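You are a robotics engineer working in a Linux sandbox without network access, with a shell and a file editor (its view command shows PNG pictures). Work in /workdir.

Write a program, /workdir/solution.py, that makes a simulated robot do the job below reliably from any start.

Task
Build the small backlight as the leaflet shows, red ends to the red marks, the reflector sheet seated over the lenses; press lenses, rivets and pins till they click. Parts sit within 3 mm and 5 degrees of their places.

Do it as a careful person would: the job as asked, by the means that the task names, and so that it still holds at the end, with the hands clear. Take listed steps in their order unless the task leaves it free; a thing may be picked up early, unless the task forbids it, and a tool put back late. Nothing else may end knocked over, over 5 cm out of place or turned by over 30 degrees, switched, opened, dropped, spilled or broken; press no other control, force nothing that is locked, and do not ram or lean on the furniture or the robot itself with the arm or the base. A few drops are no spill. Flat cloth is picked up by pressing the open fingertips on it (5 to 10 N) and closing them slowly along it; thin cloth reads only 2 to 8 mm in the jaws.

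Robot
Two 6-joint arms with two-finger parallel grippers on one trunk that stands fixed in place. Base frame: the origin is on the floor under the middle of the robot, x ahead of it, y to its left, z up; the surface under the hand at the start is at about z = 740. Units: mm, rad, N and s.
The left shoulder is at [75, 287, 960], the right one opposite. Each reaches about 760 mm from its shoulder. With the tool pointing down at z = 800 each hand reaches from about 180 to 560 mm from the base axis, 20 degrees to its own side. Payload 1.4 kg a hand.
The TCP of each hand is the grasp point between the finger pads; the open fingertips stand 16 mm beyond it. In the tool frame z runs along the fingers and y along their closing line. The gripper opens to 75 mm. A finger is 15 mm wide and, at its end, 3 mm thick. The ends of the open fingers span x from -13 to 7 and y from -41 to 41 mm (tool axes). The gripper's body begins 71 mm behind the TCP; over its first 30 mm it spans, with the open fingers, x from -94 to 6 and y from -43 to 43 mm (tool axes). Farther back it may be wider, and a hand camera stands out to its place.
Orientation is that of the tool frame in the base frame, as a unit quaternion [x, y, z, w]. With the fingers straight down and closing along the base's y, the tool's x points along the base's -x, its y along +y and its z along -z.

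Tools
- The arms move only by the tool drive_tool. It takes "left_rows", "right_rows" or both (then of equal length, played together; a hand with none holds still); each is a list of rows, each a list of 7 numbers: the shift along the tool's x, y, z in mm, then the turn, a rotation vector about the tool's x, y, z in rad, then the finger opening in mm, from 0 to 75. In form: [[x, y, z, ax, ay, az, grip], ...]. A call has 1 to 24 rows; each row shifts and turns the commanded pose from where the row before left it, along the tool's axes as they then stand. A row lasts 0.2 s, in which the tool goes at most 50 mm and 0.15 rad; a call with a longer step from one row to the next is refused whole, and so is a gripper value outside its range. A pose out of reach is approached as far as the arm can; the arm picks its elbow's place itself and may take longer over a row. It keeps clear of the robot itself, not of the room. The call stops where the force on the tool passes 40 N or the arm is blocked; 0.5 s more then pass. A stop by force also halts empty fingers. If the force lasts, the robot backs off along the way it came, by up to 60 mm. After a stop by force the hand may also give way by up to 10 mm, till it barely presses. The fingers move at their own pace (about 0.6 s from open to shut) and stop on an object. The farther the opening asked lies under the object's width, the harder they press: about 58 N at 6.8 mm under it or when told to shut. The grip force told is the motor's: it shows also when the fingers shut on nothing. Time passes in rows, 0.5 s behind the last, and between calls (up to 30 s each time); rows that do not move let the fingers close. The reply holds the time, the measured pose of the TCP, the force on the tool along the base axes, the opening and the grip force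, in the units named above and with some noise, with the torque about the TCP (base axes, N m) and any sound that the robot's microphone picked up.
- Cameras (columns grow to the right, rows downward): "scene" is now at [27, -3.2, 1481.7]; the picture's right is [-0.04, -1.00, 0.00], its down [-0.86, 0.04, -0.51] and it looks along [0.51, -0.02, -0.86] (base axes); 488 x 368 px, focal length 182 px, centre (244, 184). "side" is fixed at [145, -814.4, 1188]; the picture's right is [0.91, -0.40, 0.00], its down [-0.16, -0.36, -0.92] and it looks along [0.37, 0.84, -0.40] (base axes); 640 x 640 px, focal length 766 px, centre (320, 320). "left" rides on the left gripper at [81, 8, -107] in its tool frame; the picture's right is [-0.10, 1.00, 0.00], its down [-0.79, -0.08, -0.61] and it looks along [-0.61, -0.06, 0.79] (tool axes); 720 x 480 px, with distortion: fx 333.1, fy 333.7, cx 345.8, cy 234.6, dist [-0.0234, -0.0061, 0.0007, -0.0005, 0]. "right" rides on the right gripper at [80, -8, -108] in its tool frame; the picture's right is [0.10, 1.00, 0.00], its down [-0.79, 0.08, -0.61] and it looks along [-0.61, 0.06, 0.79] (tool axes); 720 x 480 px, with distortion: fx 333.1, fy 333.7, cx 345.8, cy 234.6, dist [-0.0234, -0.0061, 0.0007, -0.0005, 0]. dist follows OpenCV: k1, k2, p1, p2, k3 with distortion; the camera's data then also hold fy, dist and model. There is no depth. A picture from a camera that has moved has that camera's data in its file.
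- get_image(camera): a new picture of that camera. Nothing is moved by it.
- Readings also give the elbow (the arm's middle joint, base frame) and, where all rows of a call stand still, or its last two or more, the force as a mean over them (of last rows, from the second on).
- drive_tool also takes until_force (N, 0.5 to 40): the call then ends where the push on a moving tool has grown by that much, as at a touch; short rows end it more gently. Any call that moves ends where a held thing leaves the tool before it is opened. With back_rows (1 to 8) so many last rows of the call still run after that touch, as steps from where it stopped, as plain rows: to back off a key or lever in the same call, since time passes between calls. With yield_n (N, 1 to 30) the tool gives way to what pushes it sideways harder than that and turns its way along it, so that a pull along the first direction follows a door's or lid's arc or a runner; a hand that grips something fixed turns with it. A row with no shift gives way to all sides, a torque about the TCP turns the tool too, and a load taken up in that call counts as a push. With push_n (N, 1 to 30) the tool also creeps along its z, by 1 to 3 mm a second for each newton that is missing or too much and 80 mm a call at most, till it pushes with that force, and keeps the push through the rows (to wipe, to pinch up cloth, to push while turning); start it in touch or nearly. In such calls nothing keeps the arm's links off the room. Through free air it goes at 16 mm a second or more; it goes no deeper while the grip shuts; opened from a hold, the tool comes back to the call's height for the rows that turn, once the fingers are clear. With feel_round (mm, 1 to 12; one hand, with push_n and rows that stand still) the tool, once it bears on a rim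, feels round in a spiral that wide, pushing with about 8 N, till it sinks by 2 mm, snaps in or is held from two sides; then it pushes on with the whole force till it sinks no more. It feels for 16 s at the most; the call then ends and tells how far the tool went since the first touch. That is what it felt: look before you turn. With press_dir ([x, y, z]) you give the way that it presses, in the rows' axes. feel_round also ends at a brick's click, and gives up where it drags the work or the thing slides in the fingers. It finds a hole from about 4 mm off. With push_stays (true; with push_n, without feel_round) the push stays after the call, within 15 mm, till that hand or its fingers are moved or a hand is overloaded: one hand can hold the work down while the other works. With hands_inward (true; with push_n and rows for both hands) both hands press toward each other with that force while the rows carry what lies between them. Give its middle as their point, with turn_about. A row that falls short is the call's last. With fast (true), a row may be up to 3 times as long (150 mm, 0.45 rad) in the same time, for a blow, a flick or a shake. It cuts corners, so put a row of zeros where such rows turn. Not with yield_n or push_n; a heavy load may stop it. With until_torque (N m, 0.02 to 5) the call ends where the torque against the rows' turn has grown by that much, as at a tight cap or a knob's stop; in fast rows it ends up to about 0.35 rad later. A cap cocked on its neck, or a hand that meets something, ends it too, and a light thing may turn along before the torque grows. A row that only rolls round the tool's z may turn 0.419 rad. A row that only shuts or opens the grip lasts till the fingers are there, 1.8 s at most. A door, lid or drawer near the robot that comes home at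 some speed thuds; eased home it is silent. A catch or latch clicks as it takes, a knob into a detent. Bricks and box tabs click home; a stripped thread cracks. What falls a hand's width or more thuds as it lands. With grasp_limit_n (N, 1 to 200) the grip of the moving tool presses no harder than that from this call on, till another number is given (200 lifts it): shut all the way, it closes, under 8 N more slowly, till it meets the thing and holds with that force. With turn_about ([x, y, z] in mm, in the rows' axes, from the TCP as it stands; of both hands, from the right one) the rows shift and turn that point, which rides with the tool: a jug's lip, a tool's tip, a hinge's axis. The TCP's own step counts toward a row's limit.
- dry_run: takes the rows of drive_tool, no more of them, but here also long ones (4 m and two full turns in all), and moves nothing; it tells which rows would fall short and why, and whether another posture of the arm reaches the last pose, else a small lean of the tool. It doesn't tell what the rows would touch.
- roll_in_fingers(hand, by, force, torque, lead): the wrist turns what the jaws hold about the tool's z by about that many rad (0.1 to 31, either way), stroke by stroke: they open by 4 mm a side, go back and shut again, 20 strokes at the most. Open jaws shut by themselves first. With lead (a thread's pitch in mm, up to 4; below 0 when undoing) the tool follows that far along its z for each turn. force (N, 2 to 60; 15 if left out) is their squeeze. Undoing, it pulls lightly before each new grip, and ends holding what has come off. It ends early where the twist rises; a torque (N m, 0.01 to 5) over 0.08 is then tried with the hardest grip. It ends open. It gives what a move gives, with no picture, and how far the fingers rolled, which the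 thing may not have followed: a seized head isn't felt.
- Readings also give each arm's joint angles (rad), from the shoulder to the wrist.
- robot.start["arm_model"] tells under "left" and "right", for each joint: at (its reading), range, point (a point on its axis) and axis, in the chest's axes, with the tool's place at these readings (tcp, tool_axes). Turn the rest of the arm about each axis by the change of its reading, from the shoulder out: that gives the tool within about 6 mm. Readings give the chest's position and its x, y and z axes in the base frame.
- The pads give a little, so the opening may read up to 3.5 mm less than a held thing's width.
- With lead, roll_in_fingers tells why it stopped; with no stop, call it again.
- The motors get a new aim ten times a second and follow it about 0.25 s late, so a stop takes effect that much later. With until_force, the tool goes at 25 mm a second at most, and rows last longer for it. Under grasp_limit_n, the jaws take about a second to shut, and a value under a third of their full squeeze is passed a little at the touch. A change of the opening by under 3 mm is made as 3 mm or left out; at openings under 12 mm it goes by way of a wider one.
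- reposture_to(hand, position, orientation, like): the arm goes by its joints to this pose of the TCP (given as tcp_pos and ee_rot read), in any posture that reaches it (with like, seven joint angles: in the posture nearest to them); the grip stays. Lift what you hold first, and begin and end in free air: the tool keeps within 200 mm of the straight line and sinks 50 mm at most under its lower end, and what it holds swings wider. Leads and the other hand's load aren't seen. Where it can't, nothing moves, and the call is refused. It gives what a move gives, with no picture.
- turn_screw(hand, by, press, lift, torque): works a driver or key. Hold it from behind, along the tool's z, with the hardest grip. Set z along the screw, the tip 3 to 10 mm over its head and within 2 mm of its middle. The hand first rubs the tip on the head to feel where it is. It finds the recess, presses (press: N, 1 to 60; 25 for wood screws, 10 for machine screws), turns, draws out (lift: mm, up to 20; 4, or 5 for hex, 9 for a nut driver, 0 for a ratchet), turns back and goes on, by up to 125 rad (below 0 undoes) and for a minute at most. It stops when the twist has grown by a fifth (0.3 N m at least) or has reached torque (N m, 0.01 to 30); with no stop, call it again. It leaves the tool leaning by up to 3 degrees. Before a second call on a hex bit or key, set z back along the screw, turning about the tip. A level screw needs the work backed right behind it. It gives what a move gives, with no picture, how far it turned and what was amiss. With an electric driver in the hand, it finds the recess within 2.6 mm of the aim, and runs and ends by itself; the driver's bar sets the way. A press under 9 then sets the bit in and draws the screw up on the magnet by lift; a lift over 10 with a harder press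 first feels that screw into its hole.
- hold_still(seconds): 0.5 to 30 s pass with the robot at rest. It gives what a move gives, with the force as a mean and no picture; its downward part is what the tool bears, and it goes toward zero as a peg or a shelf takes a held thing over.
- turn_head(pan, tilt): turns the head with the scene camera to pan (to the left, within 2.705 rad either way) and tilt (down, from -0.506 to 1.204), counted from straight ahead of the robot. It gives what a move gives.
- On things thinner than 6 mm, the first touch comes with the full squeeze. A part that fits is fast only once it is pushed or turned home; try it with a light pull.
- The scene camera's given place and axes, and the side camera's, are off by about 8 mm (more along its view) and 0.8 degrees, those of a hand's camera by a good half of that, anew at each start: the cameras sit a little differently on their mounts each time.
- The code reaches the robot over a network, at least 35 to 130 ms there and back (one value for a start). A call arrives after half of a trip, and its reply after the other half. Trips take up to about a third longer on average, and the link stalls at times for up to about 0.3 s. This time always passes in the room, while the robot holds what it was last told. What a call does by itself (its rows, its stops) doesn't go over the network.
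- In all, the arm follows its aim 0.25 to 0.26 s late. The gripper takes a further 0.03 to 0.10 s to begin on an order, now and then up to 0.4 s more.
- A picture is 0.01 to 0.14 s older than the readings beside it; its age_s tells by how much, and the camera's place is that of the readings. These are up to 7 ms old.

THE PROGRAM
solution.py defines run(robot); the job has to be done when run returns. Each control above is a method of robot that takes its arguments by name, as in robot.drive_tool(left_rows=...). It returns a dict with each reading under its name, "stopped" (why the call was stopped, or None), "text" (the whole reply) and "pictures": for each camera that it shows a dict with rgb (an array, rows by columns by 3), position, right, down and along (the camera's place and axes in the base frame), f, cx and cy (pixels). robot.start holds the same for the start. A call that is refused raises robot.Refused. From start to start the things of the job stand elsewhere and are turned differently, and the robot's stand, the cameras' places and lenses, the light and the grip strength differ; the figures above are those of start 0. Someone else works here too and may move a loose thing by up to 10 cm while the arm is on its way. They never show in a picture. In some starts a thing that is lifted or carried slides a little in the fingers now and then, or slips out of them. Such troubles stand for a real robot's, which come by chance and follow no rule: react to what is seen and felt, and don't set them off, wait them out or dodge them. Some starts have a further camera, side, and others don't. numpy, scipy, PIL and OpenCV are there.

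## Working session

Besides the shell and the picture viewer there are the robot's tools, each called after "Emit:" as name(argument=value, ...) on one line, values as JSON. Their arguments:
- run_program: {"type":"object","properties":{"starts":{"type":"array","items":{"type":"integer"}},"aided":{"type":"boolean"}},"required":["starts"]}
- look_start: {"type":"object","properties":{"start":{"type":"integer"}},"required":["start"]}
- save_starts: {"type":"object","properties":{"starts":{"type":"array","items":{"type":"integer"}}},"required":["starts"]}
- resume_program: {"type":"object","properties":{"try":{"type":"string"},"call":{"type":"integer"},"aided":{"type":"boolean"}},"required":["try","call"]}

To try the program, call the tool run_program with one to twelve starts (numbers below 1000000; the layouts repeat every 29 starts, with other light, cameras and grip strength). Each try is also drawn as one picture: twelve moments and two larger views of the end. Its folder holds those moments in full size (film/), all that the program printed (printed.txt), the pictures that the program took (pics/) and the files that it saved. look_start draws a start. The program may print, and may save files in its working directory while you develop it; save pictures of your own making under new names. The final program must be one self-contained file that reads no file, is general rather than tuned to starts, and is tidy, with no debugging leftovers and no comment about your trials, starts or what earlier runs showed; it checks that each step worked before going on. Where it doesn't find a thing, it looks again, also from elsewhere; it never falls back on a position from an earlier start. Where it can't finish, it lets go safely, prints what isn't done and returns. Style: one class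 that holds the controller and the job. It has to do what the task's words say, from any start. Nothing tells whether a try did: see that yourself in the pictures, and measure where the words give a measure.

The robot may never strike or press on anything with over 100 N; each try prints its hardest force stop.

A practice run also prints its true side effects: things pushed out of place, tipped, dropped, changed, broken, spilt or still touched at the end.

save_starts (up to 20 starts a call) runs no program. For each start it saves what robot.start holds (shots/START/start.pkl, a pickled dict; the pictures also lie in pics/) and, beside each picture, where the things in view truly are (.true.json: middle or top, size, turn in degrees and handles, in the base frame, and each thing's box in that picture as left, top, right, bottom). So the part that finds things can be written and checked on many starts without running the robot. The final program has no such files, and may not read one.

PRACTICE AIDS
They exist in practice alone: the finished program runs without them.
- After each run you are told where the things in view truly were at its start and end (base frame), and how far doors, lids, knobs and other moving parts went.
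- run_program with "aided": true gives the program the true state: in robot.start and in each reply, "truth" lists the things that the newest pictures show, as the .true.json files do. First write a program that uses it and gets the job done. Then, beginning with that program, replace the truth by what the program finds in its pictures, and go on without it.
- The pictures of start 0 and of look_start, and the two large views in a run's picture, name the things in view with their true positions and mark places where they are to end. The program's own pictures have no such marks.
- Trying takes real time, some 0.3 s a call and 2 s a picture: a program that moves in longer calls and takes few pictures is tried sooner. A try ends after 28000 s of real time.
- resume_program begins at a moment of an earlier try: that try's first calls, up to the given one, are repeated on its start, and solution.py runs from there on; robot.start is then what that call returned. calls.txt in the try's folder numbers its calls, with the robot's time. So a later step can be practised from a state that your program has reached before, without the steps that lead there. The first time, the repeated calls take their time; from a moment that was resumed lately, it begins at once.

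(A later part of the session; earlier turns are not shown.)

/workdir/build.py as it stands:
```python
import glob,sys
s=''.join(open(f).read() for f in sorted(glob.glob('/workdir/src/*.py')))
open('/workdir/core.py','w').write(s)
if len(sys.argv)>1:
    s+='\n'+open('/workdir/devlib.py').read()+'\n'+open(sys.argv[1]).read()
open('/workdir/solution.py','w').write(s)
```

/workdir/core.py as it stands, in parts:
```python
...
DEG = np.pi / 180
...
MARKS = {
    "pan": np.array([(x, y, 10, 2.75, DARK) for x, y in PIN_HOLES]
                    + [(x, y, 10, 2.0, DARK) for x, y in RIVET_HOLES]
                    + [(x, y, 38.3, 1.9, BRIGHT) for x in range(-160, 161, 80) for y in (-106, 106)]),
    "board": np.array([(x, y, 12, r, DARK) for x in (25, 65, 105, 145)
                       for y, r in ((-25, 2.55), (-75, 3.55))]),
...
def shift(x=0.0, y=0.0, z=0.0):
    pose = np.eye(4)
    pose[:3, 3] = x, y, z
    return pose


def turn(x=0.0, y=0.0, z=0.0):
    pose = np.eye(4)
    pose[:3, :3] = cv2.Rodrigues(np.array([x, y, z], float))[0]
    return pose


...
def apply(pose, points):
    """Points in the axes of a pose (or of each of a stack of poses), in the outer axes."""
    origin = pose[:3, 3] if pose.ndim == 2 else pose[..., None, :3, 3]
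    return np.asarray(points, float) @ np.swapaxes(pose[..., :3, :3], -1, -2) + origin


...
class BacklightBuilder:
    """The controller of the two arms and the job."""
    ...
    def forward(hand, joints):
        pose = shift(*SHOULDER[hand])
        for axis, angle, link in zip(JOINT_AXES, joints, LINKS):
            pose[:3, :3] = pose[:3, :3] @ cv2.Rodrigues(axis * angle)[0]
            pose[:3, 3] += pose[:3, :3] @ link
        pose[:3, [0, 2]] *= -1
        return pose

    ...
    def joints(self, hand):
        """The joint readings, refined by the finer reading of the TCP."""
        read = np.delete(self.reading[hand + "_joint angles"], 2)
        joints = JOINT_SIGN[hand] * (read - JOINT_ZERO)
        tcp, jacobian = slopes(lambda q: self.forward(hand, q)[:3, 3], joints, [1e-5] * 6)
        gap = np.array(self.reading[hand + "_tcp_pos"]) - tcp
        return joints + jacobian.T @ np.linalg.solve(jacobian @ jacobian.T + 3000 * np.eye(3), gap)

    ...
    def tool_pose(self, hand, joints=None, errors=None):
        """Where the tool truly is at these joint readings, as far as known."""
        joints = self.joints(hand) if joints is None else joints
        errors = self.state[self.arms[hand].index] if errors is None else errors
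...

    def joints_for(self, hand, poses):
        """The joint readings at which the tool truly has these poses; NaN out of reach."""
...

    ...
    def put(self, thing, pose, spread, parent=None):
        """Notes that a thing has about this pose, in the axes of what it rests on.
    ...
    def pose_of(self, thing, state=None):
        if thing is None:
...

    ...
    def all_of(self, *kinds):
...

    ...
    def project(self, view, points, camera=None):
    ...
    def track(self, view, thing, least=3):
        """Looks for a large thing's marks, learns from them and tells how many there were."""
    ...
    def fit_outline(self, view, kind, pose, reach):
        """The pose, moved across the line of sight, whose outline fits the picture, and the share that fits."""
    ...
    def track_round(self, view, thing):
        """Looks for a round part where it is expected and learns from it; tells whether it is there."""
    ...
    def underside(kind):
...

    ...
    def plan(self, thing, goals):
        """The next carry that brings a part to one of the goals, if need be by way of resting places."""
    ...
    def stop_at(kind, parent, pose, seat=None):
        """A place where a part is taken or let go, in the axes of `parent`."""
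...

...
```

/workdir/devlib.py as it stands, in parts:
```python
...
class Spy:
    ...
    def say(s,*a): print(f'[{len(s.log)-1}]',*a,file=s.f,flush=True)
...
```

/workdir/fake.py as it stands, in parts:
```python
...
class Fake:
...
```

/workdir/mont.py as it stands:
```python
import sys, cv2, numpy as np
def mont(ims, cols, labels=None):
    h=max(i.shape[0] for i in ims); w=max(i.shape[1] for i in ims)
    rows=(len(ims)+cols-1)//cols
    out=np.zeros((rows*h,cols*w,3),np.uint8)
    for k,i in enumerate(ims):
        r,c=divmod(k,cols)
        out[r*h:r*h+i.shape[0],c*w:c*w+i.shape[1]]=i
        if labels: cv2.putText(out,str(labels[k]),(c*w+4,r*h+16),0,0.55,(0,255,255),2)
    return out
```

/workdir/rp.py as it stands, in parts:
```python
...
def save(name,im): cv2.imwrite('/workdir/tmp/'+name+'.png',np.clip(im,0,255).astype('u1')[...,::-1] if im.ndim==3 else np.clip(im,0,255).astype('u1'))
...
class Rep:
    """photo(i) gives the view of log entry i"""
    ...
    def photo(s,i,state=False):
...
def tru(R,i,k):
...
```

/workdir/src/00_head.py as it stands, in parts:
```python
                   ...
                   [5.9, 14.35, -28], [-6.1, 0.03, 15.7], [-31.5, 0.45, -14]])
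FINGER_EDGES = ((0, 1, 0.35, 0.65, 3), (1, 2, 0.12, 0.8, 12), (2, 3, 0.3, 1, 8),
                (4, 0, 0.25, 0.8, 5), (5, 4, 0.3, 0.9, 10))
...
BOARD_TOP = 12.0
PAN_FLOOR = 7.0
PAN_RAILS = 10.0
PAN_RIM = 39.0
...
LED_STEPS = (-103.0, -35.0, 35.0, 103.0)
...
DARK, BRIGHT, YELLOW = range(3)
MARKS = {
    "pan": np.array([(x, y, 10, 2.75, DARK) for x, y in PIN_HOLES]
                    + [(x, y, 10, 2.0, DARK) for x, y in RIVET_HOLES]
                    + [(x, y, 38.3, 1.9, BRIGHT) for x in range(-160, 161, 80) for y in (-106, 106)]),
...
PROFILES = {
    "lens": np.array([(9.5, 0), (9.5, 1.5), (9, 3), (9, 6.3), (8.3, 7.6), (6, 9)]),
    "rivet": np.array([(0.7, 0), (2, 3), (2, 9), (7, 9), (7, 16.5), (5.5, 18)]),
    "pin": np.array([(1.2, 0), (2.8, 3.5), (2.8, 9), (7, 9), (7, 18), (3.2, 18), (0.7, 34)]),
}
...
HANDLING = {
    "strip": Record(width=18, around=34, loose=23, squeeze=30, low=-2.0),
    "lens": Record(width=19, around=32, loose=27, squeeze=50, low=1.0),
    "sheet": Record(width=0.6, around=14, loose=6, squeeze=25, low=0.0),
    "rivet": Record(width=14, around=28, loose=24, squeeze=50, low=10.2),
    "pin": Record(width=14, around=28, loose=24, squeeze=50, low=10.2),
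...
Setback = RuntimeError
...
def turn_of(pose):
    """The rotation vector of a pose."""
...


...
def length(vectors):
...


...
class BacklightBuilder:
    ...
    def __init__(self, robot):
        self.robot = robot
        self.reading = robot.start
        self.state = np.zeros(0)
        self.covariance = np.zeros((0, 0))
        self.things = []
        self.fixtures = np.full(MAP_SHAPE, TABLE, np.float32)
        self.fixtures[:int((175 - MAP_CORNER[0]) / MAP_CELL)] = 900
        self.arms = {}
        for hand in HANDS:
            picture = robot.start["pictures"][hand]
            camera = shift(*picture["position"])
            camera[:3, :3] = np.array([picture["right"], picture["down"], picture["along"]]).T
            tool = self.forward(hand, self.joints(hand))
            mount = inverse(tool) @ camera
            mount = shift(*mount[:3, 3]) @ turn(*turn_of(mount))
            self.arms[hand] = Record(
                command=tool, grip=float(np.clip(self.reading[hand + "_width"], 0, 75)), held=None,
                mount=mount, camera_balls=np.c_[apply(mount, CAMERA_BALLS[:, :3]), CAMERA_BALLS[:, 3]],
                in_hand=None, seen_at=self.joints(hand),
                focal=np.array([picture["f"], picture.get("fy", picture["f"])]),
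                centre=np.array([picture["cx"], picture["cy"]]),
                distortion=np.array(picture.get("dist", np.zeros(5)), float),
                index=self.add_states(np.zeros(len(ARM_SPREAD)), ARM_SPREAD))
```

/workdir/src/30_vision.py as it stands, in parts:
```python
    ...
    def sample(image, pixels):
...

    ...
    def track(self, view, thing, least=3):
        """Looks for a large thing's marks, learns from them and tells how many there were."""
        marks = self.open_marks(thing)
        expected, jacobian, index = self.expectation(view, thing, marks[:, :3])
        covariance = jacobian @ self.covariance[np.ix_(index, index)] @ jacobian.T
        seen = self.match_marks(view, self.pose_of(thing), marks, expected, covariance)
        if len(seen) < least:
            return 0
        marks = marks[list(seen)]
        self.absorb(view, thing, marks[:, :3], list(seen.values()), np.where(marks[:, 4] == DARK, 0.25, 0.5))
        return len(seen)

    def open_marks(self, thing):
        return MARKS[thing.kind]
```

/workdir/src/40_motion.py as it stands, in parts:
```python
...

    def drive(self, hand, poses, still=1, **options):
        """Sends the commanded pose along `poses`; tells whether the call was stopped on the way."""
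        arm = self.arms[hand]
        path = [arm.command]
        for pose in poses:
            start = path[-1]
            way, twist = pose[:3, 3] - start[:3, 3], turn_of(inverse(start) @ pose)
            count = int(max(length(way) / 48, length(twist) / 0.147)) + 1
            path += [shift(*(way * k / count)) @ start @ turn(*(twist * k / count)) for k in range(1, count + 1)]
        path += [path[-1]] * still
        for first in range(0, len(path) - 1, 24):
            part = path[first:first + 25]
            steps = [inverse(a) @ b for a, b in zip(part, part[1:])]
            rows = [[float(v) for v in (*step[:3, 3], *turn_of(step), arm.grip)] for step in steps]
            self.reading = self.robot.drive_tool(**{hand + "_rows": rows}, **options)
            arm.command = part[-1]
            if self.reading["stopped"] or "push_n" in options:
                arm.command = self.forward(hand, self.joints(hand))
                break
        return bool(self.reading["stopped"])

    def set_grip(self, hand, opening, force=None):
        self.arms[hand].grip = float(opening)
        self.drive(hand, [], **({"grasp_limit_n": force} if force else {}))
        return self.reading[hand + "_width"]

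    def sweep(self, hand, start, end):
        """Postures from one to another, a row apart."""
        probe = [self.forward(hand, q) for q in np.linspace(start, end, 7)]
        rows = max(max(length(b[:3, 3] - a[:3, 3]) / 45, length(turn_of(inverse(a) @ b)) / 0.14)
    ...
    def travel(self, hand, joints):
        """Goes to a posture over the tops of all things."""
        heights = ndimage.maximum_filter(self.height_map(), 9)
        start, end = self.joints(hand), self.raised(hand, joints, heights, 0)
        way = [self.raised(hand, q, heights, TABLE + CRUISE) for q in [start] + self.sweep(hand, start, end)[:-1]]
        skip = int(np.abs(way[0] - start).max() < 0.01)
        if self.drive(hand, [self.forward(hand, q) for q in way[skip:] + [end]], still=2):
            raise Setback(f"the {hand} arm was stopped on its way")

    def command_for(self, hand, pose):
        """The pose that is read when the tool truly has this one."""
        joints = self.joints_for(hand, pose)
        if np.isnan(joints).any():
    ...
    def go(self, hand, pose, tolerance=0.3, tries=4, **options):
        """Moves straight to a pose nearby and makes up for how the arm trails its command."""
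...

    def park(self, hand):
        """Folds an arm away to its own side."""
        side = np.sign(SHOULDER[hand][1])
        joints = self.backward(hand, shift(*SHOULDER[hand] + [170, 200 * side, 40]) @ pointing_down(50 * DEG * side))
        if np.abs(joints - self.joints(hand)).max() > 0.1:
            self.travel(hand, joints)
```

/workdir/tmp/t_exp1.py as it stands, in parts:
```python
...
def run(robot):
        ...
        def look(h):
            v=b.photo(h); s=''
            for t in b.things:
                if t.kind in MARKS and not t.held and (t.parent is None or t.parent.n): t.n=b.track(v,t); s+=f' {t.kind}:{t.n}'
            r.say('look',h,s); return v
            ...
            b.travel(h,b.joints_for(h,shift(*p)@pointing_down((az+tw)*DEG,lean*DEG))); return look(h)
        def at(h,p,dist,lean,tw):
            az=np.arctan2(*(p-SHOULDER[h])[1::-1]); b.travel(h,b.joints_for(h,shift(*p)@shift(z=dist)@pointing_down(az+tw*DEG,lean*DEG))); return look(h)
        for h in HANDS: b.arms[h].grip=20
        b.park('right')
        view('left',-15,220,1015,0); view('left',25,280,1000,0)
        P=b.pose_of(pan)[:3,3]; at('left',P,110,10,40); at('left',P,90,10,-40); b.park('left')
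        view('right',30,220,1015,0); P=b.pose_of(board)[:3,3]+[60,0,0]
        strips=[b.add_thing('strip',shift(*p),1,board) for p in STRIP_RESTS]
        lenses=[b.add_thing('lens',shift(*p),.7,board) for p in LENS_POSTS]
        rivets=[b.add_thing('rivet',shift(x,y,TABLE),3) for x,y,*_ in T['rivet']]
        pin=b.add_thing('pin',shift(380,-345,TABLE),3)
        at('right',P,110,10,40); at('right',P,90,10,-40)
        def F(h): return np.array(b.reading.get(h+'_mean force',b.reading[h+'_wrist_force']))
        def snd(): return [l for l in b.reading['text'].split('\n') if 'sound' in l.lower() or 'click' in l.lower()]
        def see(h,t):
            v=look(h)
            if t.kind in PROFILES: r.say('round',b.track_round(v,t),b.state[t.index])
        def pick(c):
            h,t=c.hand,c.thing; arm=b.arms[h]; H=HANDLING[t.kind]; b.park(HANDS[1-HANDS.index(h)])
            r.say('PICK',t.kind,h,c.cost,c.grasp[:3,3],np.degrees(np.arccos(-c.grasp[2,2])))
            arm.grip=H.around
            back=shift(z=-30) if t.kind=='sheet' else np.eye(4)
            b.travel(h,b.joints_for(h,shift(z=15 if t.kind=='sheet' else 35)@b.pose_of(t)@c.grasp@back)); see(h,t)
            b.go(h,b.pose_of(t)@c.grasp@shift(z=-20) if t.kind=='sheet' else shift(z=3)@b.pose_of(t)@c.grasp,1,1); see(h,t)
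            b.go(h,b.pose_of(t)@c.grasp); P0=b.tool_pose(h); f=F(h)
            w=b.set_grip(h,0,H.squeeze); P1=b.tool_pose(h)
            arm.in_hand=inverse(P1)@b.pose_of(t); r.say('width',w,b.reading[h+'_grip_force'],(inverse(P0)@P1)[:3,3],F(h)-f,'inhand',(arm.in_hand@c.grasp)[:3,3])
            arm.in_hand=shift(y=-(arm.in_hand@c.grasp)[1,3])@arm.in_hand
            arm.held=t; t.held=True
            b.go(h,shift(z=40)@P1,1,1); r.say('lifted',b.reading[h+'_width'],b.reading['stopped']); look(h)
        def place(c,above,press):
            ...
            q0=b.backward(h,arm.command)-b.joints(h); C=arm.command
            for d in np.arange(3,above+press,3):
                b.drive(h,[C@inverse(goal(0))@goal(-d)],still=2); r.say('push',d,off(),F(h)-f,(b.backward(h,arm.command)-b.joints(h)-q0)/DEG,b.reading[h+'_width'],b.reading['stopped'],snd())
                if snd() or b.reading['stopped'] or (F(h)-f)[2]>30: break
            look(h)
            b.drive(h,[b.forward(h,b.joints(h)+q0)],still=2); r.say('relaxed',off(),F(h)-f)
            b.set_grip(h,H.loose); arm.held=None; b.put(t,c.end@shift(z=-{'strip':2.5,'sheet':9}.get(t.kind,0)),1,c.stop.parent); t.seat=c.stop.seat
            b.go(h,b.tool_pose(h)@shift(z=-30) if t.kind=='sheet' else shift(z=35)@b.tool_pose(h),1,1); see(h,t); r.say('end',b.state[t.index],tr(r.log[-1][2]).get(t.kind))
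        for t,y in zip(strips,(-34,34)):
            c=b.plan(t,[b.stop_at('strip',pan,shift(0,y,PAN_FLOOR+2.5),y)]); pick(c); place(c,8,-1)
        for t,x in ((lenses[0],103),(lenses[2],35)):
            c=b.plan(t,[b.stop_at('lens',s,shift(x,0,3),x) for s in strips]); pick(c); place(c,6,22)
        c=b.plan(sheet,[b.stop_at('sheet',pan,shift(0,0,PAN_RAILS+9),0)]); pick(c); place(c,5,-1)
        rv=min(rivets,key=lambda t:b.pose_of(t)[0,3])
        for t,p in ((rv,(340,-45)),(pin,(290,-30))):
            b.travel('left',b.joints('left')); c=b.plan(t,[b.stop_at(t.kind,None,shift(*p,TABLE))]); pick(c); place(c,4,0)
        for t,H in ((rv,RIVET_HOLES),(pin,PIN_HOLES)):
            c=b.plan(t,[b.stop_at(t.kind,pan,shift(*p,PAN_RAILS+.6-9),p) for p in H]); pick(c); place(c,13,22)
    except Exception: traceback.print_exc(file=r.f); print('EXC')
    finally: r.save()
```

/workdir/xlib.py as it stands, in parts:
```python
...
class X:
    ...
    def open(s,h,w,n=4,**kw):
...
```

Emit:
run_program(starts=[0])

```text
start 0: the program ran to its end; ended at 83 s after 64 calls; force stops 0; side effects: none; picture: runs/008_start0/film.png
truly, at the start (base frame, mm): small backlight pan middle [487.0, 126.0, 759.0], turned -87.0 degrees; short backlight strip middle [455.0, -123.0, 765.0], turned 0.0 degrees; short backlight strip middle [455.0, -173.0, 765.0], turned 0.0 degrees; small reflector sheet middle [473.0, 517.0, 753.0], turned 159.0 degrees; clip-on lens middle [310.0, -230.0, 765.0], turned -90.0 degrees; clip-on lens middle [352.0, -230.0, 765.0], turned -90.0 degrees; clip-on lens middle [394.0, -230.0, 765.0], turned -90.0 degrees; clip-on lens middle [436.0, -230.0, 765.0], turned -90.0 degrees; clip-on lens middle [310.0, -280.0, 765.0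], turned -90.0 degrees; clip-on lens middle [352.0, -280.0, 765.0], turned -90.0 degrees; clip-on lens middle [394.0, -280.0, 765.0], turned -90.0 degrees; clip-on lens middle [436.0, -280.0, 765.0], turned -90.0 degrees; push rivet middle [641.0, 73.0, 749.0], turned -132.0 degrees; push rivet middle [682.0, -120.0, 749.0], turned 154.0 degrees; push rivet middle [341.0, -365.0, 749.0], turned 163.0 degrees; push rivet middle [756.0, -175.0, 749.0], turned -159.0 degrees
truly, at the end (base frame, mm): small backlight pan middle [487.0, 126.0, 759.0], turned -87.0 degrees; short backlight strip middle [455.0, -123.0, 765.0], turned 0.0 degrees; short backlight strip middle [455.0, -173.0, 765.0], turned 0.0 degrees; small reflector sheet middle [473.0, 517.0, 753.0], turned 159.0 degrees; clip-on lens middle [310.0, -230.0, 765.0], turned -90.0 degrees; clip-on lens middle [352.0, -230.0, 765.0], turned -90.0 degrees; clip-on lens middle [394.0, -230.0, 765.0], turned -90.0 degrees; clip-on lens middle [436.0, -230.0, 765.0], turned -90.0 degrees; clip-on lens middle [310.0, -280.0, 765.0], turned -90.0 degrees; clip-on lens middle [352.0, -280.0, 765.0], turned -90.0 degrees; clip-on lens middle [394.0, -280.0, 765.0], turned -90.0 degrees; clip-on lens middle [436.0, -280.0, 765.0], turned -90.0 degrees; push rivet middle [641.0, 73.0, 749.0], turned -132.0 degrees; push rivet middle [682.0, -120.0, 749.0], turned 154.0 degrees; push rivet middle [341.0, -365.0, 749.0], turned 163.0 degrees; push rivet middle [756.0, -175.0, 749.0], turned -159.0 degrees
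```

```bash
cd /workdir; python3 -c "
from rp import *
R=Rep('008_start0'); b=R.b; h='right'; c=b.arms[h].command; s=''
for i,e in enumerate(R.L[1:]):
    b.reading=e[2]
    if h+'_rows' in e[1]:
        c0=c
        for r in e[1][h+'_rows']: c=c@shift(*r[:3])@turn(*r[3:6])
        print(s); s=f'{e[2][\"time_s\"]} {apply(turn(z=-45*DEG),c[:3,3]-c0[:3,3])} :'
    s+=' '+str(apply(turn(z=-45*DEG),e[2][h+'_tcp_pos']-c[:3,3]).round(1))
print(s)
" | sed 's/  */ /g'
```

```text
 [ 0.1 -0. 0. ]
6.3 [ 324. 171.68 -105. ] : [ 2.5 0.5 -0.3] [ 2.5 0.4 -0. ] [ 2.5 0.4 -0. ] [ 2.5 0.4 -0. ] [ 2.6 0.4 -0. ] [ 2.6 0.4 -0. ] [ 2.6 0.4 -0. ]
13.7 [ 0. -0. -30.] : [ 0.1 1. -1.2] [-0.1 1.2 -1.8] [-0.1 1.2 -1.8] [-0.1 1.1 -1.8] [-0.2 1.2 -1.7] [-0.2 1.2 -1.7]
20.1 [ 0. -0. -2.] : [ 0.8 1.1 -0.6] [ 0.1 0.8 -1.5] [ 0.1 0.8 -1.5] [ 0.1 0.8 -1.5] [ 0.1 0.8 -1.5] [ 0.1 0.8 -1.5]
26.4 [0.99 0. 0. ] : [1.2 0.6 1.1] [1.2 0.6 1.1] [1.2 0.6 1.1] [1.2 0.6 1.1] [1.3 0.7 1.1] [1.3 0.6 1.1]
32.8 [-0.99 -0.99 0. ] : [ 0.6 1.2 -0.8] [ 0.3 1.3 -1.8] [ 0.3 1.3 -1.8] [ 0.3 1.3 -1.8] [ 0.2 1.2 -1.7] [ 0.2 1.2 -1.7]
39.1 [0. 0.99 0. ] : [-0.2 1.1 -1.1] [-0.2 1.1 -1.2] [-0.2 1.1 -1.2] [-0.3 1.1 -1.1] [-0.3 1.1 -1.1] [-0.3 1.1 -1.1]
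45.5 [ 0. -0. -0.] : [-0.3 1.1 -1.1]
46.3 [ 0. -0. -0.] : [-0.3 1.1 -1.1]
47.3 [ 0. -0. -0.] : [-0.3 1.1 -1. ]
48.1 [ 0. -0. -0.] : [-0.3 1.1 -1. ]
50.1 [ 0. -0. 32.] : [-0.4 0.8 -0.8] [0.1 1.1 0.1]
53.2 [ 0. -0. -30.] : [0.1 0.6 1.2] [0.1 0.6 1.2]
56.3 [ 0. -0. 30.] : [ 0.9 -0.1 0.7] [ 0.9 -0.1 0.7]
59.5 [ 0. -0. -30.] : [-1.2 0.2 -0.6] [-1.2 0.2 -0.6]
62.6 [ 0. -0. -4.] : [ 0.5 -0.5 1.9] [ 0.5 -0.5 1.9]
65.7 [ 0. -0. -4.] : [ 0.6 -0.1 2.3] [0.7 0. 2.2]
68.9 [ 0. -0. -4.] : [-0.6 0.7 0.2] [-0.6 0.7 0.3]
72.0 [ 0.71 -0. -0. ] : [0.8 0.5 1.5] [0.7 0.6 1.5]
75.1 [-0. -0.71 -0. ] : [-0.6 0.9 -0.5] [-0.6 0.8 -0.4]
78.2 [-0.71 -0. -0. ] : [-0.5 0.9 -0.9] [-0.5 0.9 -0.9]
81.4 [ 0. 0.71 -0. ] : [-0.5 0.2 -0.9] [-0.5 0.2 -0.8]
```

```bash
cd /workdir
cat >> rp.py <<'EOF'
def spy_absorb(b):
    rec=[]
    def absorb(view,thing,points,pixels,noise):
        l=BacklightBuilder.absorb(b,view,thing,points,pixels,noise); rec.append((thing,np.array(points),np.array(pixels),l)); return l
    b.absorb=absorb; return rec
def overlay(b,v,rec):
    im=v.rgb.astype('u1').copy()
    for t in b.things:
        if t.kind in MARKS:
            P=b.tool_pose(v.hand,v.joints)@b.arms[v.hand].in_hand if t.held else b.pose_of(t)
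            for p in b.project(v,apply(P,MARKS[t.kind][:,:3])): cv2.circle(im,tuple((p*16).astype(int)),16,(255,0,0),-1,cv2.LINE_AA,4)
    for t,pts,px,l in rec:
        for p,e in zip(px,l): cv2.circle(im,tuple(p.round().astype(int)),9,(0,255,255)); cv2.putText(im,f'{e:.1f}',tuple(p.astype(int)+9),0,.4,(0,255,255))
    return im
EOF
python3 -c "
from rp import *
R=Rep('007_start0'); b=R.b; ims=[]
for i in (83,85,116,118,257,259):
    v=R.photo(i,True); rec=spy_absorb(b)
    for t in b.things:
        if t.kind in MARKS: b.track(v,t,1 if t.parent else 3)
    ims.append(overlay(b,v,rec)[:360]); a=b.arms[v.hand]; P=b.tool_pose(v.hand)@a.in_hand
    Q,sh=b.fit_outline(v,a.held.kind,P,5); print(i,P[:3,3],Q[:3,3]-P[:3,3],sh,tru(R,i,a.held.kind)[:2],b.pose_of(b.things[0])[:3,3],b.state[b.things[3].index])
save('m',mont(ims,2))
"
```

```text
83 [461.73  17.35 792.98] [ 0.46 -0.18  0.21] 0.6888888888888889 [([460.0, 15.0, 801.0], -65.0, 0, [797.0, 806.0]), ([352.0, -230.0, 765.0], -90.0, 0, [761.0, 770.0])] [487.18 125.08 740.  ] [0.52 0.11 0.  ]
85 [461.32  17.53 758.32] [-0.34  1.03  0.63] 0.5227272727272727 [([459.0, 15.0, 767.0], -65.0, 0, [762.0, 771.0]), ([352.0, -230.0, 765.0], -90.0, 0, [761.0, 770.0])] [487.17 125.09 740.  ] [0.43 0.13 0.  ]
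116 [453.29  87.73 793.91] [-1.15  1.08  0.06] 0.37254901960784315 [([457.0, 19.0, 757.0], -65.0, 6, [752.0, 763.0]), ([452.0, 87.0, 800.0], -66.0, 0, [796.0, 805.0])] [487.16 125.1  740.  ] [0.36 0.27 0.  ]
118 [455.06  88.   758.37] [0.08 0.25 0.38] 0.7555555555555555 [([457.0, 19.0, 757.0], -65.0, 6, [752.0, 763.0]), ([454.0, 87.0, 765.0], -66.0, 0, [760.0, 769.0])] [487.16 125.1  740.  ] [0.32 0.32 0.  ]
257 [477.33 246.   787.98] [-0.05  0.06 -0.07] 0.8085106382978723 [] [485.62 124.52 740.  ] [0.23 0.31 0.01]
259 [477.09 248.15 754.19] [-0.14  0.06 -0.18] 0.7872340425531915 [] [485.63 124.53 740.  ] [0.21 0.35 0.01]
```

View /workdir/tmp/m.png

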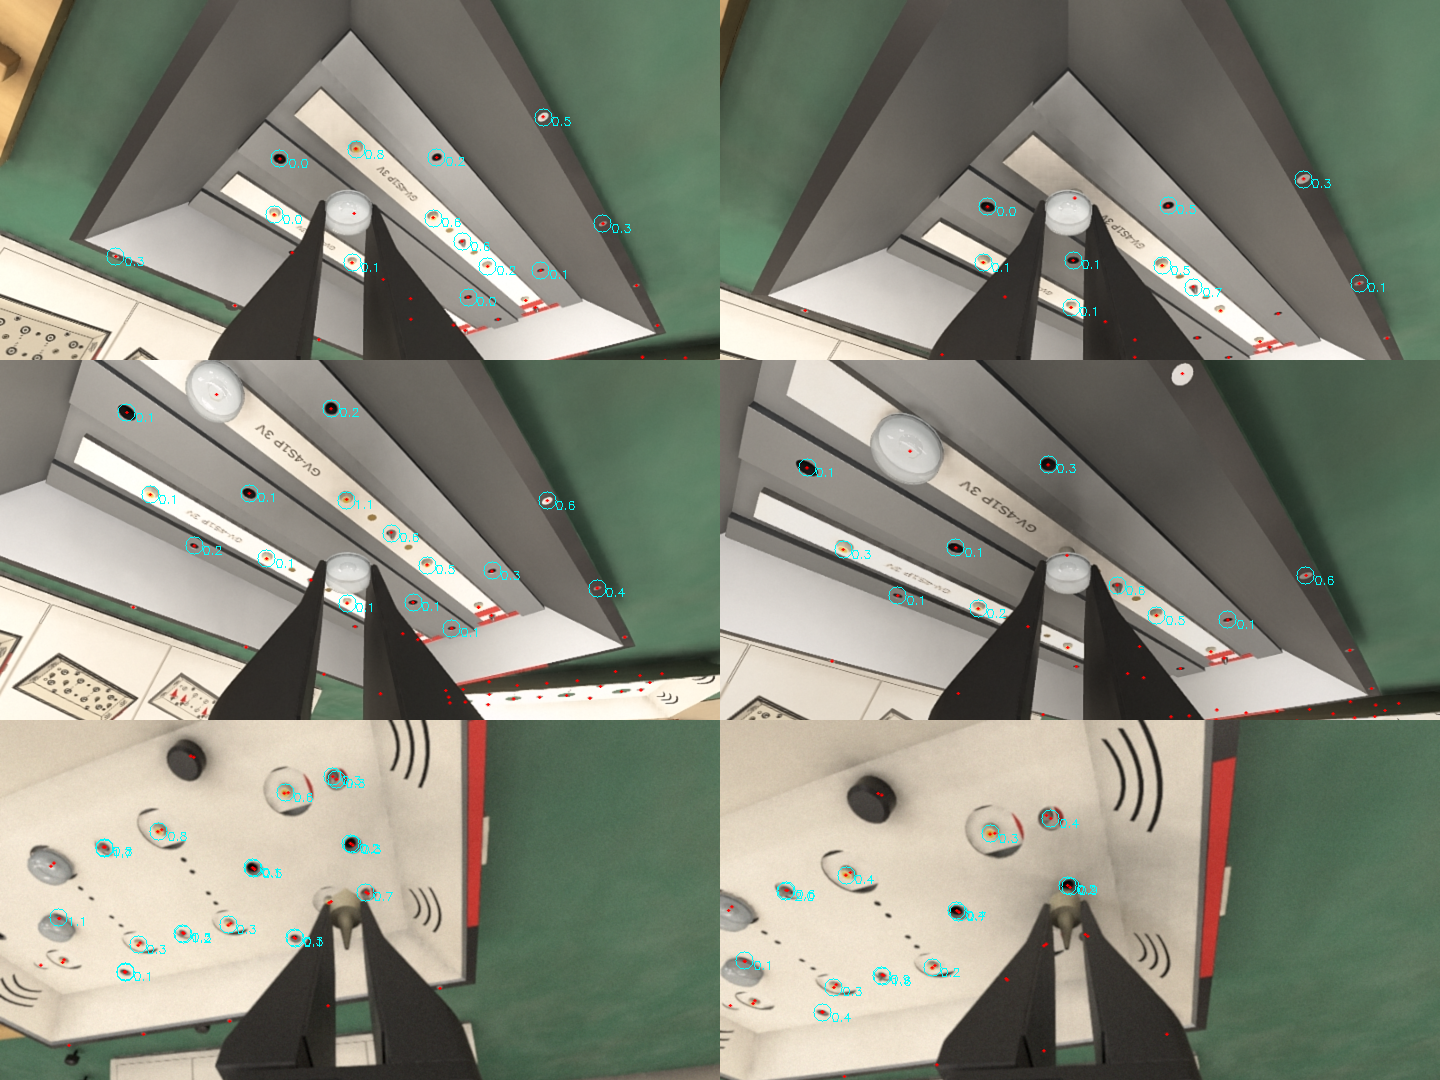

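```bash
cd /workdir && python3 - <<'EOF'
def sub(f,a,b):
    s=open('/workdir/src/'+f).read(); assert a in s,(f,a); open('/workdir/src/'+f,'w').write(s.replace(a,b))
sub('00_head.py','PAN_FLOOR = 7.0\nPAN_RAILS = 10.0','PAN_FLOOR = 8.0\nPAN_RAILS = 11.0')
sub('00_head.py','(x, y, 10, 2.75, DARK)','(x, y, PAN_RAILS, 2.75, DARK)')
sub('00_head.py','(x, y, 10, 2.0, DARK)','(x, y, PAN_RAILS, 2.0, DARK)')
sub('00_head.py','38.3','39.4')
sub('00_head.py','squeeze=50, low=1.0','squeeze=50, low=1.8')
sub('00_head.py','low=10.2','low=11.0')
sub('00_head.py','command=tool, ','command=tool, landings=0, ')
sub('40_motion.py','still=1, **options','still=2, **options')
sub('40_motion.py','''            if self.reading["stopped"] or "push_n" in options:
                arm.command = self.forward(hand, self.joints(hand))
                break
        return bool(self.reading["stopped"])
''','''            if self.reading["stopped"] or "push_n" in options:
                arm.command, arm.landings = self.forward(hand, self.joints(hand)), 0
                break
        return bool(self.reading["stopped"])

    def note_landing(self, hand):
        """The arm lands a little off its command, differently each time; this learns the mean of that."""
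        arm = self.arms[hand]
        arm.landings += 1
        miss = inverse(arm.command) @ self.forward(hand, self.joints(hand))
        share = 1 / min(arm.landings, 3)
        arm.command = arm.command @ shift(*share * miss[:3, 3]) @ turn(*share * turn_of(miss))
''')
sub('40_motion.py','self.drive(hand, [], **','self.drive(hand, [], still=1, **')
sub('40_motion.py','''], still=2):
            raise Setback(f"the {hand} arm was stopped on its way")
''',''']):
            raise Setback(f"the {hand} arm was stopped on its way")
        self.arms[hand].landings = 0
        self.note_landing(hand)
''')
s=open('/workdir/src/40_motion.py').read()
a=s.index("    def go("); b=s.index("    def park")
s=s[:a]+'''    def go(self, hand, pose, tolerance=0.5, tries=1):
        """Moves straight to a pose nearby, and again if the fingertips land too far from it."""
        wanted = self.command_for(hand, pose)
        for attempt in range(tries):
            if self.drive(hand, [wanted]):
                raise Setback(f"the {hand} hand met something")
            self.note_landing(hand)
            miss = apply(self.tool_pose(hand), FINGERTIPS) - apply(pose, FINGERTIPS)
            if length(miss / tolerance) < 1 + 0.15 * attempt:
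                break

'''+s[b:]
open('/workdir/src/40_motion.py','w').write(s)
sub('00_head.py','FINGER_EDGES =','FINGERTIPS = np.array([0.0, 0, 16])\nFINGER_EDGES =')
sub('30_vision.py','''        return MARKS[thing.kind]
''','''        marks = MARKS[thing.kind]
        if thing.kind == "strip" and thing.seat is not None:
            marks = marks[marks[:, 4] == YELLOW]
        for part in self.all_of(*PROFILES):
            if part.parent is thing and not part.held:
                marks = marks[length(marks[:, :2] - part.rest[:2, 3]) > 8]
        return marks
''')
sub('30_vision.py','''        marks = self.open_marks(thing)
''','''        marks = self.open_marks(thing)
        if len(marks) < least:
            return 0
''')
s=open('/workdir/tmp/t_exp1.py').read()
s=s.replace("if t.kind in MARKS and not t.held and (t.parent is None or t.parent.n): t.n=b.track(v,t); s+=f' {t.kind}:{t.n}'",
"""if t.kind in MARKS and not t.held and not (t.kind=='sheet' and t.parent):
                    n=b.track(v,t,2 if t.parent else 3); s+=f' {t.kind}:{n}'*(n>0)
                if t.kind=='lens' and not t.held and t.parent.kind=='board':
                    px=b.project(v,apply(b.pose_of(t),b.underside('lens')))
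                    if b.sample(v.free,px).min()>.9 and np.ptp(px[:,0])>16: s+=' L%d'%b.track_round(v,t)""")
s=s.replace("shift(*p),.7,board","shift(*p),.2,board").replace("shift(*p),1,board","shift(*p),.3,board")
s=s.replace("at('right',P,110,10,40); at('right',P,90,10,-40)","at('right',P,110,10,50); at('right',P,80,-5,-60); at('right',P-[130,40,0],60,-10,0); at('right',P,60,35,0); at('right',b.pose_of(pan)[:3,3],70,35,0)")
s=s.replace("return [l for l in b.reading['text'].split('\\n') if 'sound' in l.lower() or 'click' in l.lower()]","return b.reading.get('heard')")
s=s.replace(",1,1)",")").replace("b.go(h,b.pose_of(t)@c.grasp);","b.go(h,b.pose_of(t)@c.grasp,np.array([1,1,.5]),6);")
a=s.index("        for t,y in zip(strips"); e=s.index("    except Exception")
s=s[:a]+'''        def seat(c,above,dx):
            h,t=c.hand,c.thing; arm=b.arms[h]; H=HANDLING[t.kind]
            goal=lambda dz: shift(dx,0,dz)@b.pose_of(c.stop.parent)@c.end@inverse(arm.in_hand)
            off=lambda: (b.tool_pose(h)@arm.in_hand)[:3,3]-(b.pose_of(c.stop.parent)@c.end)[:3,3]
            def cmp():
                p=(b.tool_pose(h)@arm.in_hand)[:3,3]; q=[(x['centre'][:2]+x['foot_top_z'],x['tilt']) for x in r.log[-1][2]['truth'] if t.kind in x['name'] and length(np.array(x['centre'])-p)<20]; r.say('cmp',p,q,b.pose_of(pan)[:2,3])
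            b.travel(h,b.joints_for(h,goal(45))); look(h); cmp()
            b.go(h,goal(above+4)); look(h); cmp(); b.go(h,goal(above),np.array([.5,.5,1.5]),4); r.say('off',off()); f=F(h); t0=b.reading['time_s']
            b.drive(h,[],still=2,push_n=20,feel_round=3,press_dir=[float(x) for x in -b.tool_pose(h)[2,:3]])
            r.say('felt',dx,b.reading['time_s']-t0,off(),F(h)-f,[l for l in b.reading['text'].split('\\n') if not l.startswith(('left','right','chest','head','time'))])
            look(h); cmp(); b.drive(h,[]); r.say('after',off(),F(h)-f)
            b.set_grip(h,H.loose); r.say('open',off(),F(h)-f); arm.held=None; b.put(t,c.end,1,c.stop.parent); t.seat=c.stop.seat
            b.go(h,shift(z=35)@b.tool_pose(h)); r.say('up',off())
        for t,y in zip(strips,(-34,34)):
            c=b.plan(t,[b.stop_at('strip',pan,shift(0,y,PAN_FLOOR+2.5),y)]); pick(c); place(c,8,2)
        for t,dx in zip(lenses,(0,0,0,1,1.5,2,2.5,0)):
            c=b.plan(t,[b.stop_at('lens',s,shift(x,0,3),(s.seat,x)) for s in strips for x in LED_STEPS if (s.seat,x) not in [l.seat for l in lenses]]); pick(c); seat(c,4,dx)
'''+s[e:]
open('/workdir/tmp/t_exp2.py','w').write(s)
EOF
python3 build.py tmp/t_exp2.py && python3 fake.py 0; grep -e PICK -A0 -e Error -e File tmp/fake/dev.txt | grep -v '^--'
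```

```text
[24] PICK strip left 2.011377035787687 [-21.19   0.    13.97] 35.00000000000002
[46] PICK strip left 3.620564994820489 [-67.01   0.    13.47] 40.000000000000014
[68] PICK lens right 0.5895614520503428 [-2.66 -0.97 18.56] 15.999999999999995
[86] PICK lens right 1.3010669325084985 [-2.75 -3.27 18.45] 24.00000000000002
[104] PICK lens right 1.0337051042324221 [-4.21 -0.74 18.45] 24.00000000000002
[122] PICK lens right 1.6925093266197284 [-3.65 -4.35 18.02] 32.0
[142] PICK lens left 1.4295347394550637 [-3.5   6.07 17.27] 40.00000000000002
[161] PICK lens left 2.441006087200308 [-4.11  7.11 16.22] 48.000000000000036
[179] PICK lens left 2.103064948120848 [-4.9   5.84 16.78] 44.000000000000014
[198] PICK lens right 2.252423385324179 [-5.84 -4.9  16.78] 44.000000000000014
```

Emit:
run_program(starts=[0], aided=true)

```text
start 0: the program ran to its end; ended at 297 s after 174 calls; force stops 0; side effects: none; picture: runs/009_start0/film.png
truly, at the start (base frame, mm): small backlight pan middle [487.0, 126.0, 759.0], turned -87.0 degrees; short backlight strip middle [455.0, -123.0, 765.0], turned 0.0 degrees; short backlight strip middle [455.0, -173.0, 765.0], turned 0.0 degrees; small reflector sheet middle [473.0, 517.0, 753.0], turned 159.0 degrees; clip-on lens middle [310.0, -230.0, 765.0], turned -90.0 degrees; clip-on lens middle [352.0, -230.0, 765.0], turned -90.0 degrees; clip-on lens middle [394.0, -230.0, 765.0], turned -90.0 degrees; clip-on lens middle [436.0, -230.0, 765.0], turned -90.0 degrees; clip-on lens middle [310.0, -280.0, 765.0], turned -90.0 degrees; clip-on lens middle [352.0, -280.0, 765.0], turned -90.0 degrees; clip-on lens middle [394.0, -280.0, 765.0], turned -90.0 degrees; clip-on lens middle [436.0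, -280.0, 765.0], turned -90.0 degrees; push rivet middle [641.0, 73.0, 749.0], turned -132.0 degrees; push rivet middle [682.0, -120.0, 749.0], turned 154.0 degrees; push rivet middle [341.0, -365.0, 749.0], turned 163.0 degrees; push rivet middle [756.0, -175.0, 749.0], turned -159.0 degrees
truly, at the end (base frame, mm): small backlight pan middle [487.0, 126.0, 759.0], turned -87.0 degrees; short backlight strip middle [453.0, 123.0, 751.0], turned -87.0 degrees; short backlight strip middle [521.0, 127.0, 751.0], turned -86.0 degrees; small reflector sheet middle [473.0, 517.0, 753.0], turned 159.0 degrees; clip-on lens middle [460.0, 21.0, 757.0], turned -65.0 degrees; clip-on lens middle [528.0, 24.0, 757.0], turned -88.0 degrees; clip-on lens middle [464.0, -176.0, 756.0], turned -95.0 degrees; clip-on lens middle [436.0, -230.0, 765.0], turned -90.0 degrees; clip-on lens middle [459.0, 85.0, 757.0], turned -89.0 degrees; clip-on lens middle [451.0, 158.0, 757.0], turned -97.0 degrees; clip-on lens middle [394.0, -280.0, 765.0], turned -90.0 degrees; clip-on lens middle [436.0, -280.0, 765.0], turned -90.0 degrees; push rivet middle [641.0, 73.0, 749.0], turned -132.0 degrees; push rivet middle [682.0, -120.0, 749.0], turned 154.0 degrees; push rivet middle [341.0, -365.0, 749.0], turned 163.0 degrees; push rivet middle [756.0, -175.0, 749.0], turned -159.0 degrees
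EXC
```

```bash
cd /workdir && cut -c1-330 runs/009_start0/dev.txt | sed 's/None None//; s/  */ /g' | grep -v -e lifted -e round.True -e '] up' -e '] end'
```

```text
[3] look left pan:5 sheet:19
[5] look left pan:5 sheet:12
[7] look left pan:9 sheet:6
[9] look left pan:6
[12] look right board:7
[14] look right board:6 strip:6 strip:5
[16] look right board:4 strip:2 strip:3 L1 L1 L1 L1
[18] look right strip:4 strip:3 L1 L1 L1
[20] look right board:7 strip:2 strip:2
[22] look right pan:6
[24] PICK strip left 2.213794784492708 [-21.19 0. 13.97] 35.00000000000002
[26] look left pan:3 board:5 strip:3 strip:3 L1
[28] look left strip:2 strip:2 L1
[32] width 17.0 27.2 [ 0.04 0.31 -0.28] [ 1.68 -3.1 0.09] inhand [ 0.74 -0.34 -0.23]
[34] look left pan:3 board:5 strip:3 L1
[36] look left pan:5
[37] off [ 0.05 -1.14 9.23]
[38] look left pan:4
[38] off [ 0.82 -0.97 9.78]
[39] off [-0.37 -0.62 7.81]
[40] push 3 [-0.84 -1.1 4.79] [ 0.04 0.48 -0.43] [ 0.06 0.01 -0.03 0.06 -0. 0.11] 17.0 
[41] push 6 [-0.72 -0.97 2.01] [ 0.01 0.63 -0.21] [0.03 0.01 0.03 0.03 0.01 0.08] 17.0 
[42] push 9 [-0.1 -0.96 0.65] [-2.86 1.74 4.25] [-0. 0.13 0.25 -0.26 0.02 0.05] 17.0 
[43] look left pan:4
[44] relaxed [-0.29 -0.55 1.13] [-3.04 0.75 2.27]
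[47] look left pan:4 strip:2
[47] PICK strip left 3.804241015616808 [-67.78 0. 12.85] 45.00000000000001
[49] look left strip:3 L1 L1 L1 L1 L1 L1
[51] look left strip:2 L1 L1 L1 L1 L1
[57] width 17.0 28.0 [-1.3 -0.2 -0.36] [-1.02 0.87 0.64] inhand [1.65 0.09 1.02]
[59] look left L1 L1 L1 L1 L1
[61] look left pan:4 strip:2
[62] off [-0.26 -0.88 6.82]
[63] look left pan:3
[63] off [-0.07 -0.04 6.87]
[64] off [0.05 0.06 6.76]
[65] push 3 [-0.12 0.4 3.85] [ 2.16 -0.35 0.7 ] [-0.04 -0. 0.05 -0.07 0.03 -0.03] 17.0 
[66] push 6 [-0.4 0.52 1.03] [ 2.26 -0.15 0.74] [-0.07 -0.04 0.15 -0.21 0.02 -0.04] 17.0 
[67] push 9 [ 0.07 0.13 -1.4 ] [0.13 0.04 1.89] [-0.03 -0.04 0.28 -0.2 0.02 -0.07] 17.0 
[68] look left 
[69] relaxed [ 0.38 -0.73 -0.48] [2.13 0.31 0.97]
[72] look left pan:3 strip:2 strip:2
[73] PICK lens right 0.5402339908357778 [-1.98 -0.72 18.49] 11.999999999999988
[75] look right L1 L1 L1 L1 L1
[77] look right L1 L1 L1 L1
[84] width 17.3 48.1 [0.01 0.3 0.09] [-0.57 -0.73 0.8 ] inhand [-0.11 0.36 -0.16]
[86] look right board:3 L1 L1 L1 L1
[88] look right pan:8 strip:3 strip:2
[88] cmp [460.95 18.68 797.63] [([462.0, 19.0, 798.0, 807.0], 1)] [486.84 124.9 ]
[90] look right pan:5 strip:2
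[90] cmp [459.07 17.58 759.45] [([460.0, 17.0, 760.0, 769.0], 1)] [486.84 124.93]
[94] off [-1.14 -0. 4.21]
[95] felt 0 17.400000000000006 [-0.32 -1.05 -1.48] [0.25 0.23 9.16] ['the right tool went since the first touch: [0.0, -0.3, -0.1]']
[96] look right pan:5 strip:2
[96] cmp [458.37 20.5 751.49] [([459.0, 20.0, 752.0, 761.0], 2)] [486.83 124.92]
[97] after [-0.25 1.03 0.58] [-1.25 -0.44 7.9 ]
[98] open [0.69 1.5 2.84] [ 0.69 1.21 -0.18]
[99] PICK lens right 1.2137421934814325 [-2.72 -2.28 18.55] 20.00000000000001
[101] look right board:3 L1 L1 L1 L1
[103] look right L1 L1 L1
[105] width 17.8 46.4 [-0.2 0.36 -0.05] [-0.05 -0.54 -0.8 ] inhand [-0.42 0.1 0.27]
[107] look right board:4 L1 L1 L1
[109] look right pan:9 strip:3 strip:3
[109] cmp [455.52 89.39 794.04] [([456.0, 89.0, 794.0, 805.0], 4)] [486.82 124.92]
[111] look right pan:7 strip:2
[111] cmp [453.7 87.51 758.52] [([454.0, 87.0, 759.0, 769.0], 4)] [486.81 124.92]
[115] off [-0.33 -1.06 3.93]
[116] felt 0 17.599999999999994 [ 0.74 -0.27 -0.33] [-3.77 -3.72 10.87] ['the right tool went since the first touch: [0.0, 0.0, -0.2]']
[117] look right pan:7 strip:2
[117] cmp [456.65 87.81 752.54] [([457.0, 87.0, 753.0, 763.0], 4)] [486.8 124.93]
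[118] after [1.82 0.19 1.15] [-0.92 -0.75 10.54]
[119] open [2.34 1.34 3.18] [-2.7 -2.67 1.61]
[120] PICK lens right 0.9573877478602235 [-3.7 -2.14 18.45] 24.00000000000002
[122] look right board:5 L1 L1 L1 L1
[124] look right L1 L1 L1 L1
[128] width 17.8 47.7 [-0.56 0.09 0.3 ] [ 0.07 0.64 -0.38] inhand [ 1.41 0.06 -0.2 ]
[130] look right board:6 L1 L1 L1 L1 L1
[132] look right pan:6 strip:3
[132] cmp [528.87 25.15 798.62] [([529.0, 26.0, 798.0, 810.0], 8)] [486.8 124.92]
[134] look right pan:5 strip:2
[134] cmp [527.29 22.12 760.45] [([528.0, 23.0, 760.0, 772.0], 9)] [486.8 124.92]
[138] off [ 0.03 -0.44 1.83]
[139] felt 0 18.0 [ 1.73 -2.74 -1.69] [-2.07 -1.21 10.74] ['the right tool went since the first touch: [-0.1, -0.1, -0.4]']
[140] look right pan:3
[140] cmp [527.84 24.58 751.02] [([528.0, 25.0, 751.0, 762.0], 6)] [486.78 124.91]
[141] after [ 0.25 0.69 -0.37] [ 0.46 1.54 10.6 ]
[142] open [0.21 2.95 2.32] [0.54 0.53 0.98]
[143] PICK lens right 1.5825237725525785 [-2.84 -4.92 18.02] 32.0
[145] look right board:4 L1 L1 L1 L1 L1
[147] look right L1 L1 L1 L1
[150] width 17.6 48.0 [1.11 0.08 0.46] [ 0.16 0.3 -0.39] inhand [-0.34 0.45 -0.78]
[152] look right board:5 L1 L1 L1
[154] look right pan:5 strip:2
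[154] cmp [450.59 160.34 791.79] [([450.0, 160.0, 792.0, 801.0], 1)] [486.76 124.89]
[156] look right strip:2
[156] cmp [451.87 157.05 761.25] [([451.0, 157.0, 762.0, 771.0], 1)] [486.76 124.89]
[160] off [ 0.14 -1.61 2.46]
[161] felt 1 17.69999999999999 [ 1.33 -0.36 -1.67] [-4.54 -4.85 10.36] ['the right tool went since the first touch: [-0.2, -0.2, -0.3]']
[162] look right 
[162] cmp [452.36 157.22 749.89] [([452.0, 158.0, 752.0, 761.0], 3)] [486.76 124.89]
[163] after [ 1.62 -0.35 -1.51] [-2.18 -1.8 10.48]
[164] open [1.34 1.78 1.58] [-2.16 -2.56 0.71]
[165] PICK lens right 1.3012649001674683 [-4.35 -3.65 18.02] 32.0
[167] look right board:6 L1 L1 L1 L1
[169] look right board:3 L1 L1 L1
[171] width 17.8 47.0 [ 0.2 -0.28 0.11] [ 0.41 0.25 -0.72] inhand [ 0.27 0.03 -0.35]
[173] look right board:6 L1 L1 L1
Traceback (most recent call last):
 File "solution.py", line 993, in run
 c=b.plan(t,[b.stop_at('lens',s,shift(x,0,3),(s.seat,x)) for s in strips for x in LED_STEPS if (s.seat,x) not in [l.seat for l in lenses]]); pick(c); seat(c,4,dx)
 ~~~~^^^^^^^^
 File "solution.py", line 983, in seat
 b.travel(h,b.joints_for(h,goal(45))); look(h); cmp()
 ~~~~~~~~^^^^^^^^^^^^^^^^^^^^^^^^^^^^
 File "solution.py", line 728, in travel
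 raise Setback(f"the {hand} arm was stopped on its way")
RuntimeError: the right arm was stopped on its way
[174] real 604
```

```bash
cd /workdir && python3 -c "
from rp import *
R=Rep('009_start0'); b=R.b
print(R.L[174][2]['stopped'],R.L[174][2].get('heard'))
for i in range(73,175):
    t=[(x['centre'],x['size'],x['yaw'],x['tilt']) for x in R.L[i][2]['truth'] if 'lens' in x['name'] and (x['centre'][2]>765 or x['centre'][1]<0 and x['tilt'])]
    if t and (R.L[i][0]=='get_image' or i<88): print(i,R.L[i][0][0],t)
ims=[cv2.resize(R.photo(i).rgb.astype('u1')[160:260,296:396],None,fx=3.5,fy=3.5,interpolation=cv2.INTER_CUBIC) for i in (77,86,90,103,107,124,130,134,140,152,156,169,173,28,51)]
save('m',mont(ims,5))
"
```

```text
stopped in row 5 (right hand): the held thing left the tool; the commanded pose is now the measured one None
84 d [([310.0, -231.0, 766.0], [19.0, 19.0, 9.0], -89.0, 1)]
85 d [([310.0, -231.0, 806.0], [19.0, 19.0, 9.0], -89.0, 1)]
86 g [([310.0, -231.0, 806.0], [19.0, 19.0, 9.0], -89.0, 1)]
87 d [([462.0, 19.0, 802.0], [19.0, 19.0, 9.0], -66.0, 1)]
88 g [([462.0, 19.0, 802.0], [19.0, 19.0, 9.0], -66.0, 1)]
107 g [([308.0, -281.0, 805.0], [19.0, 19.0, 9.0], -90.0, 4)]
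109 g [([456.0, 89.0, 799.0], [19.0, 19.0, 9.0], -86.0, 4)]
130 g [([353.0, -229.0, 806.0], [19.0, 19.0, 9.0], -91.0, 8)]
132 g [([529.0, 26.0, 804.0], [19.0, 19.0, 9.0], -87.0, 8)]
134 g [([528.0, 23.0, 766.0], [19.0, 19.0, 9.0], -87.0, 9)]
152 g [([351.0, -279.0, 804.0], [19.0, 19.0, 9.0], -90.0, 0)]
154 g [([450.0, 160.0, 796.0], [19.0, 19.0, 9.0], -96.0, 1)]
156 g [([451.0, 157.0, 766.0], [19.0, 19.0, 9.0], -96.0, 1)]
173 g [([394.0, -229.0, 803.0], [19.0, 19.0, 9.0], -90.0, 1)]
```

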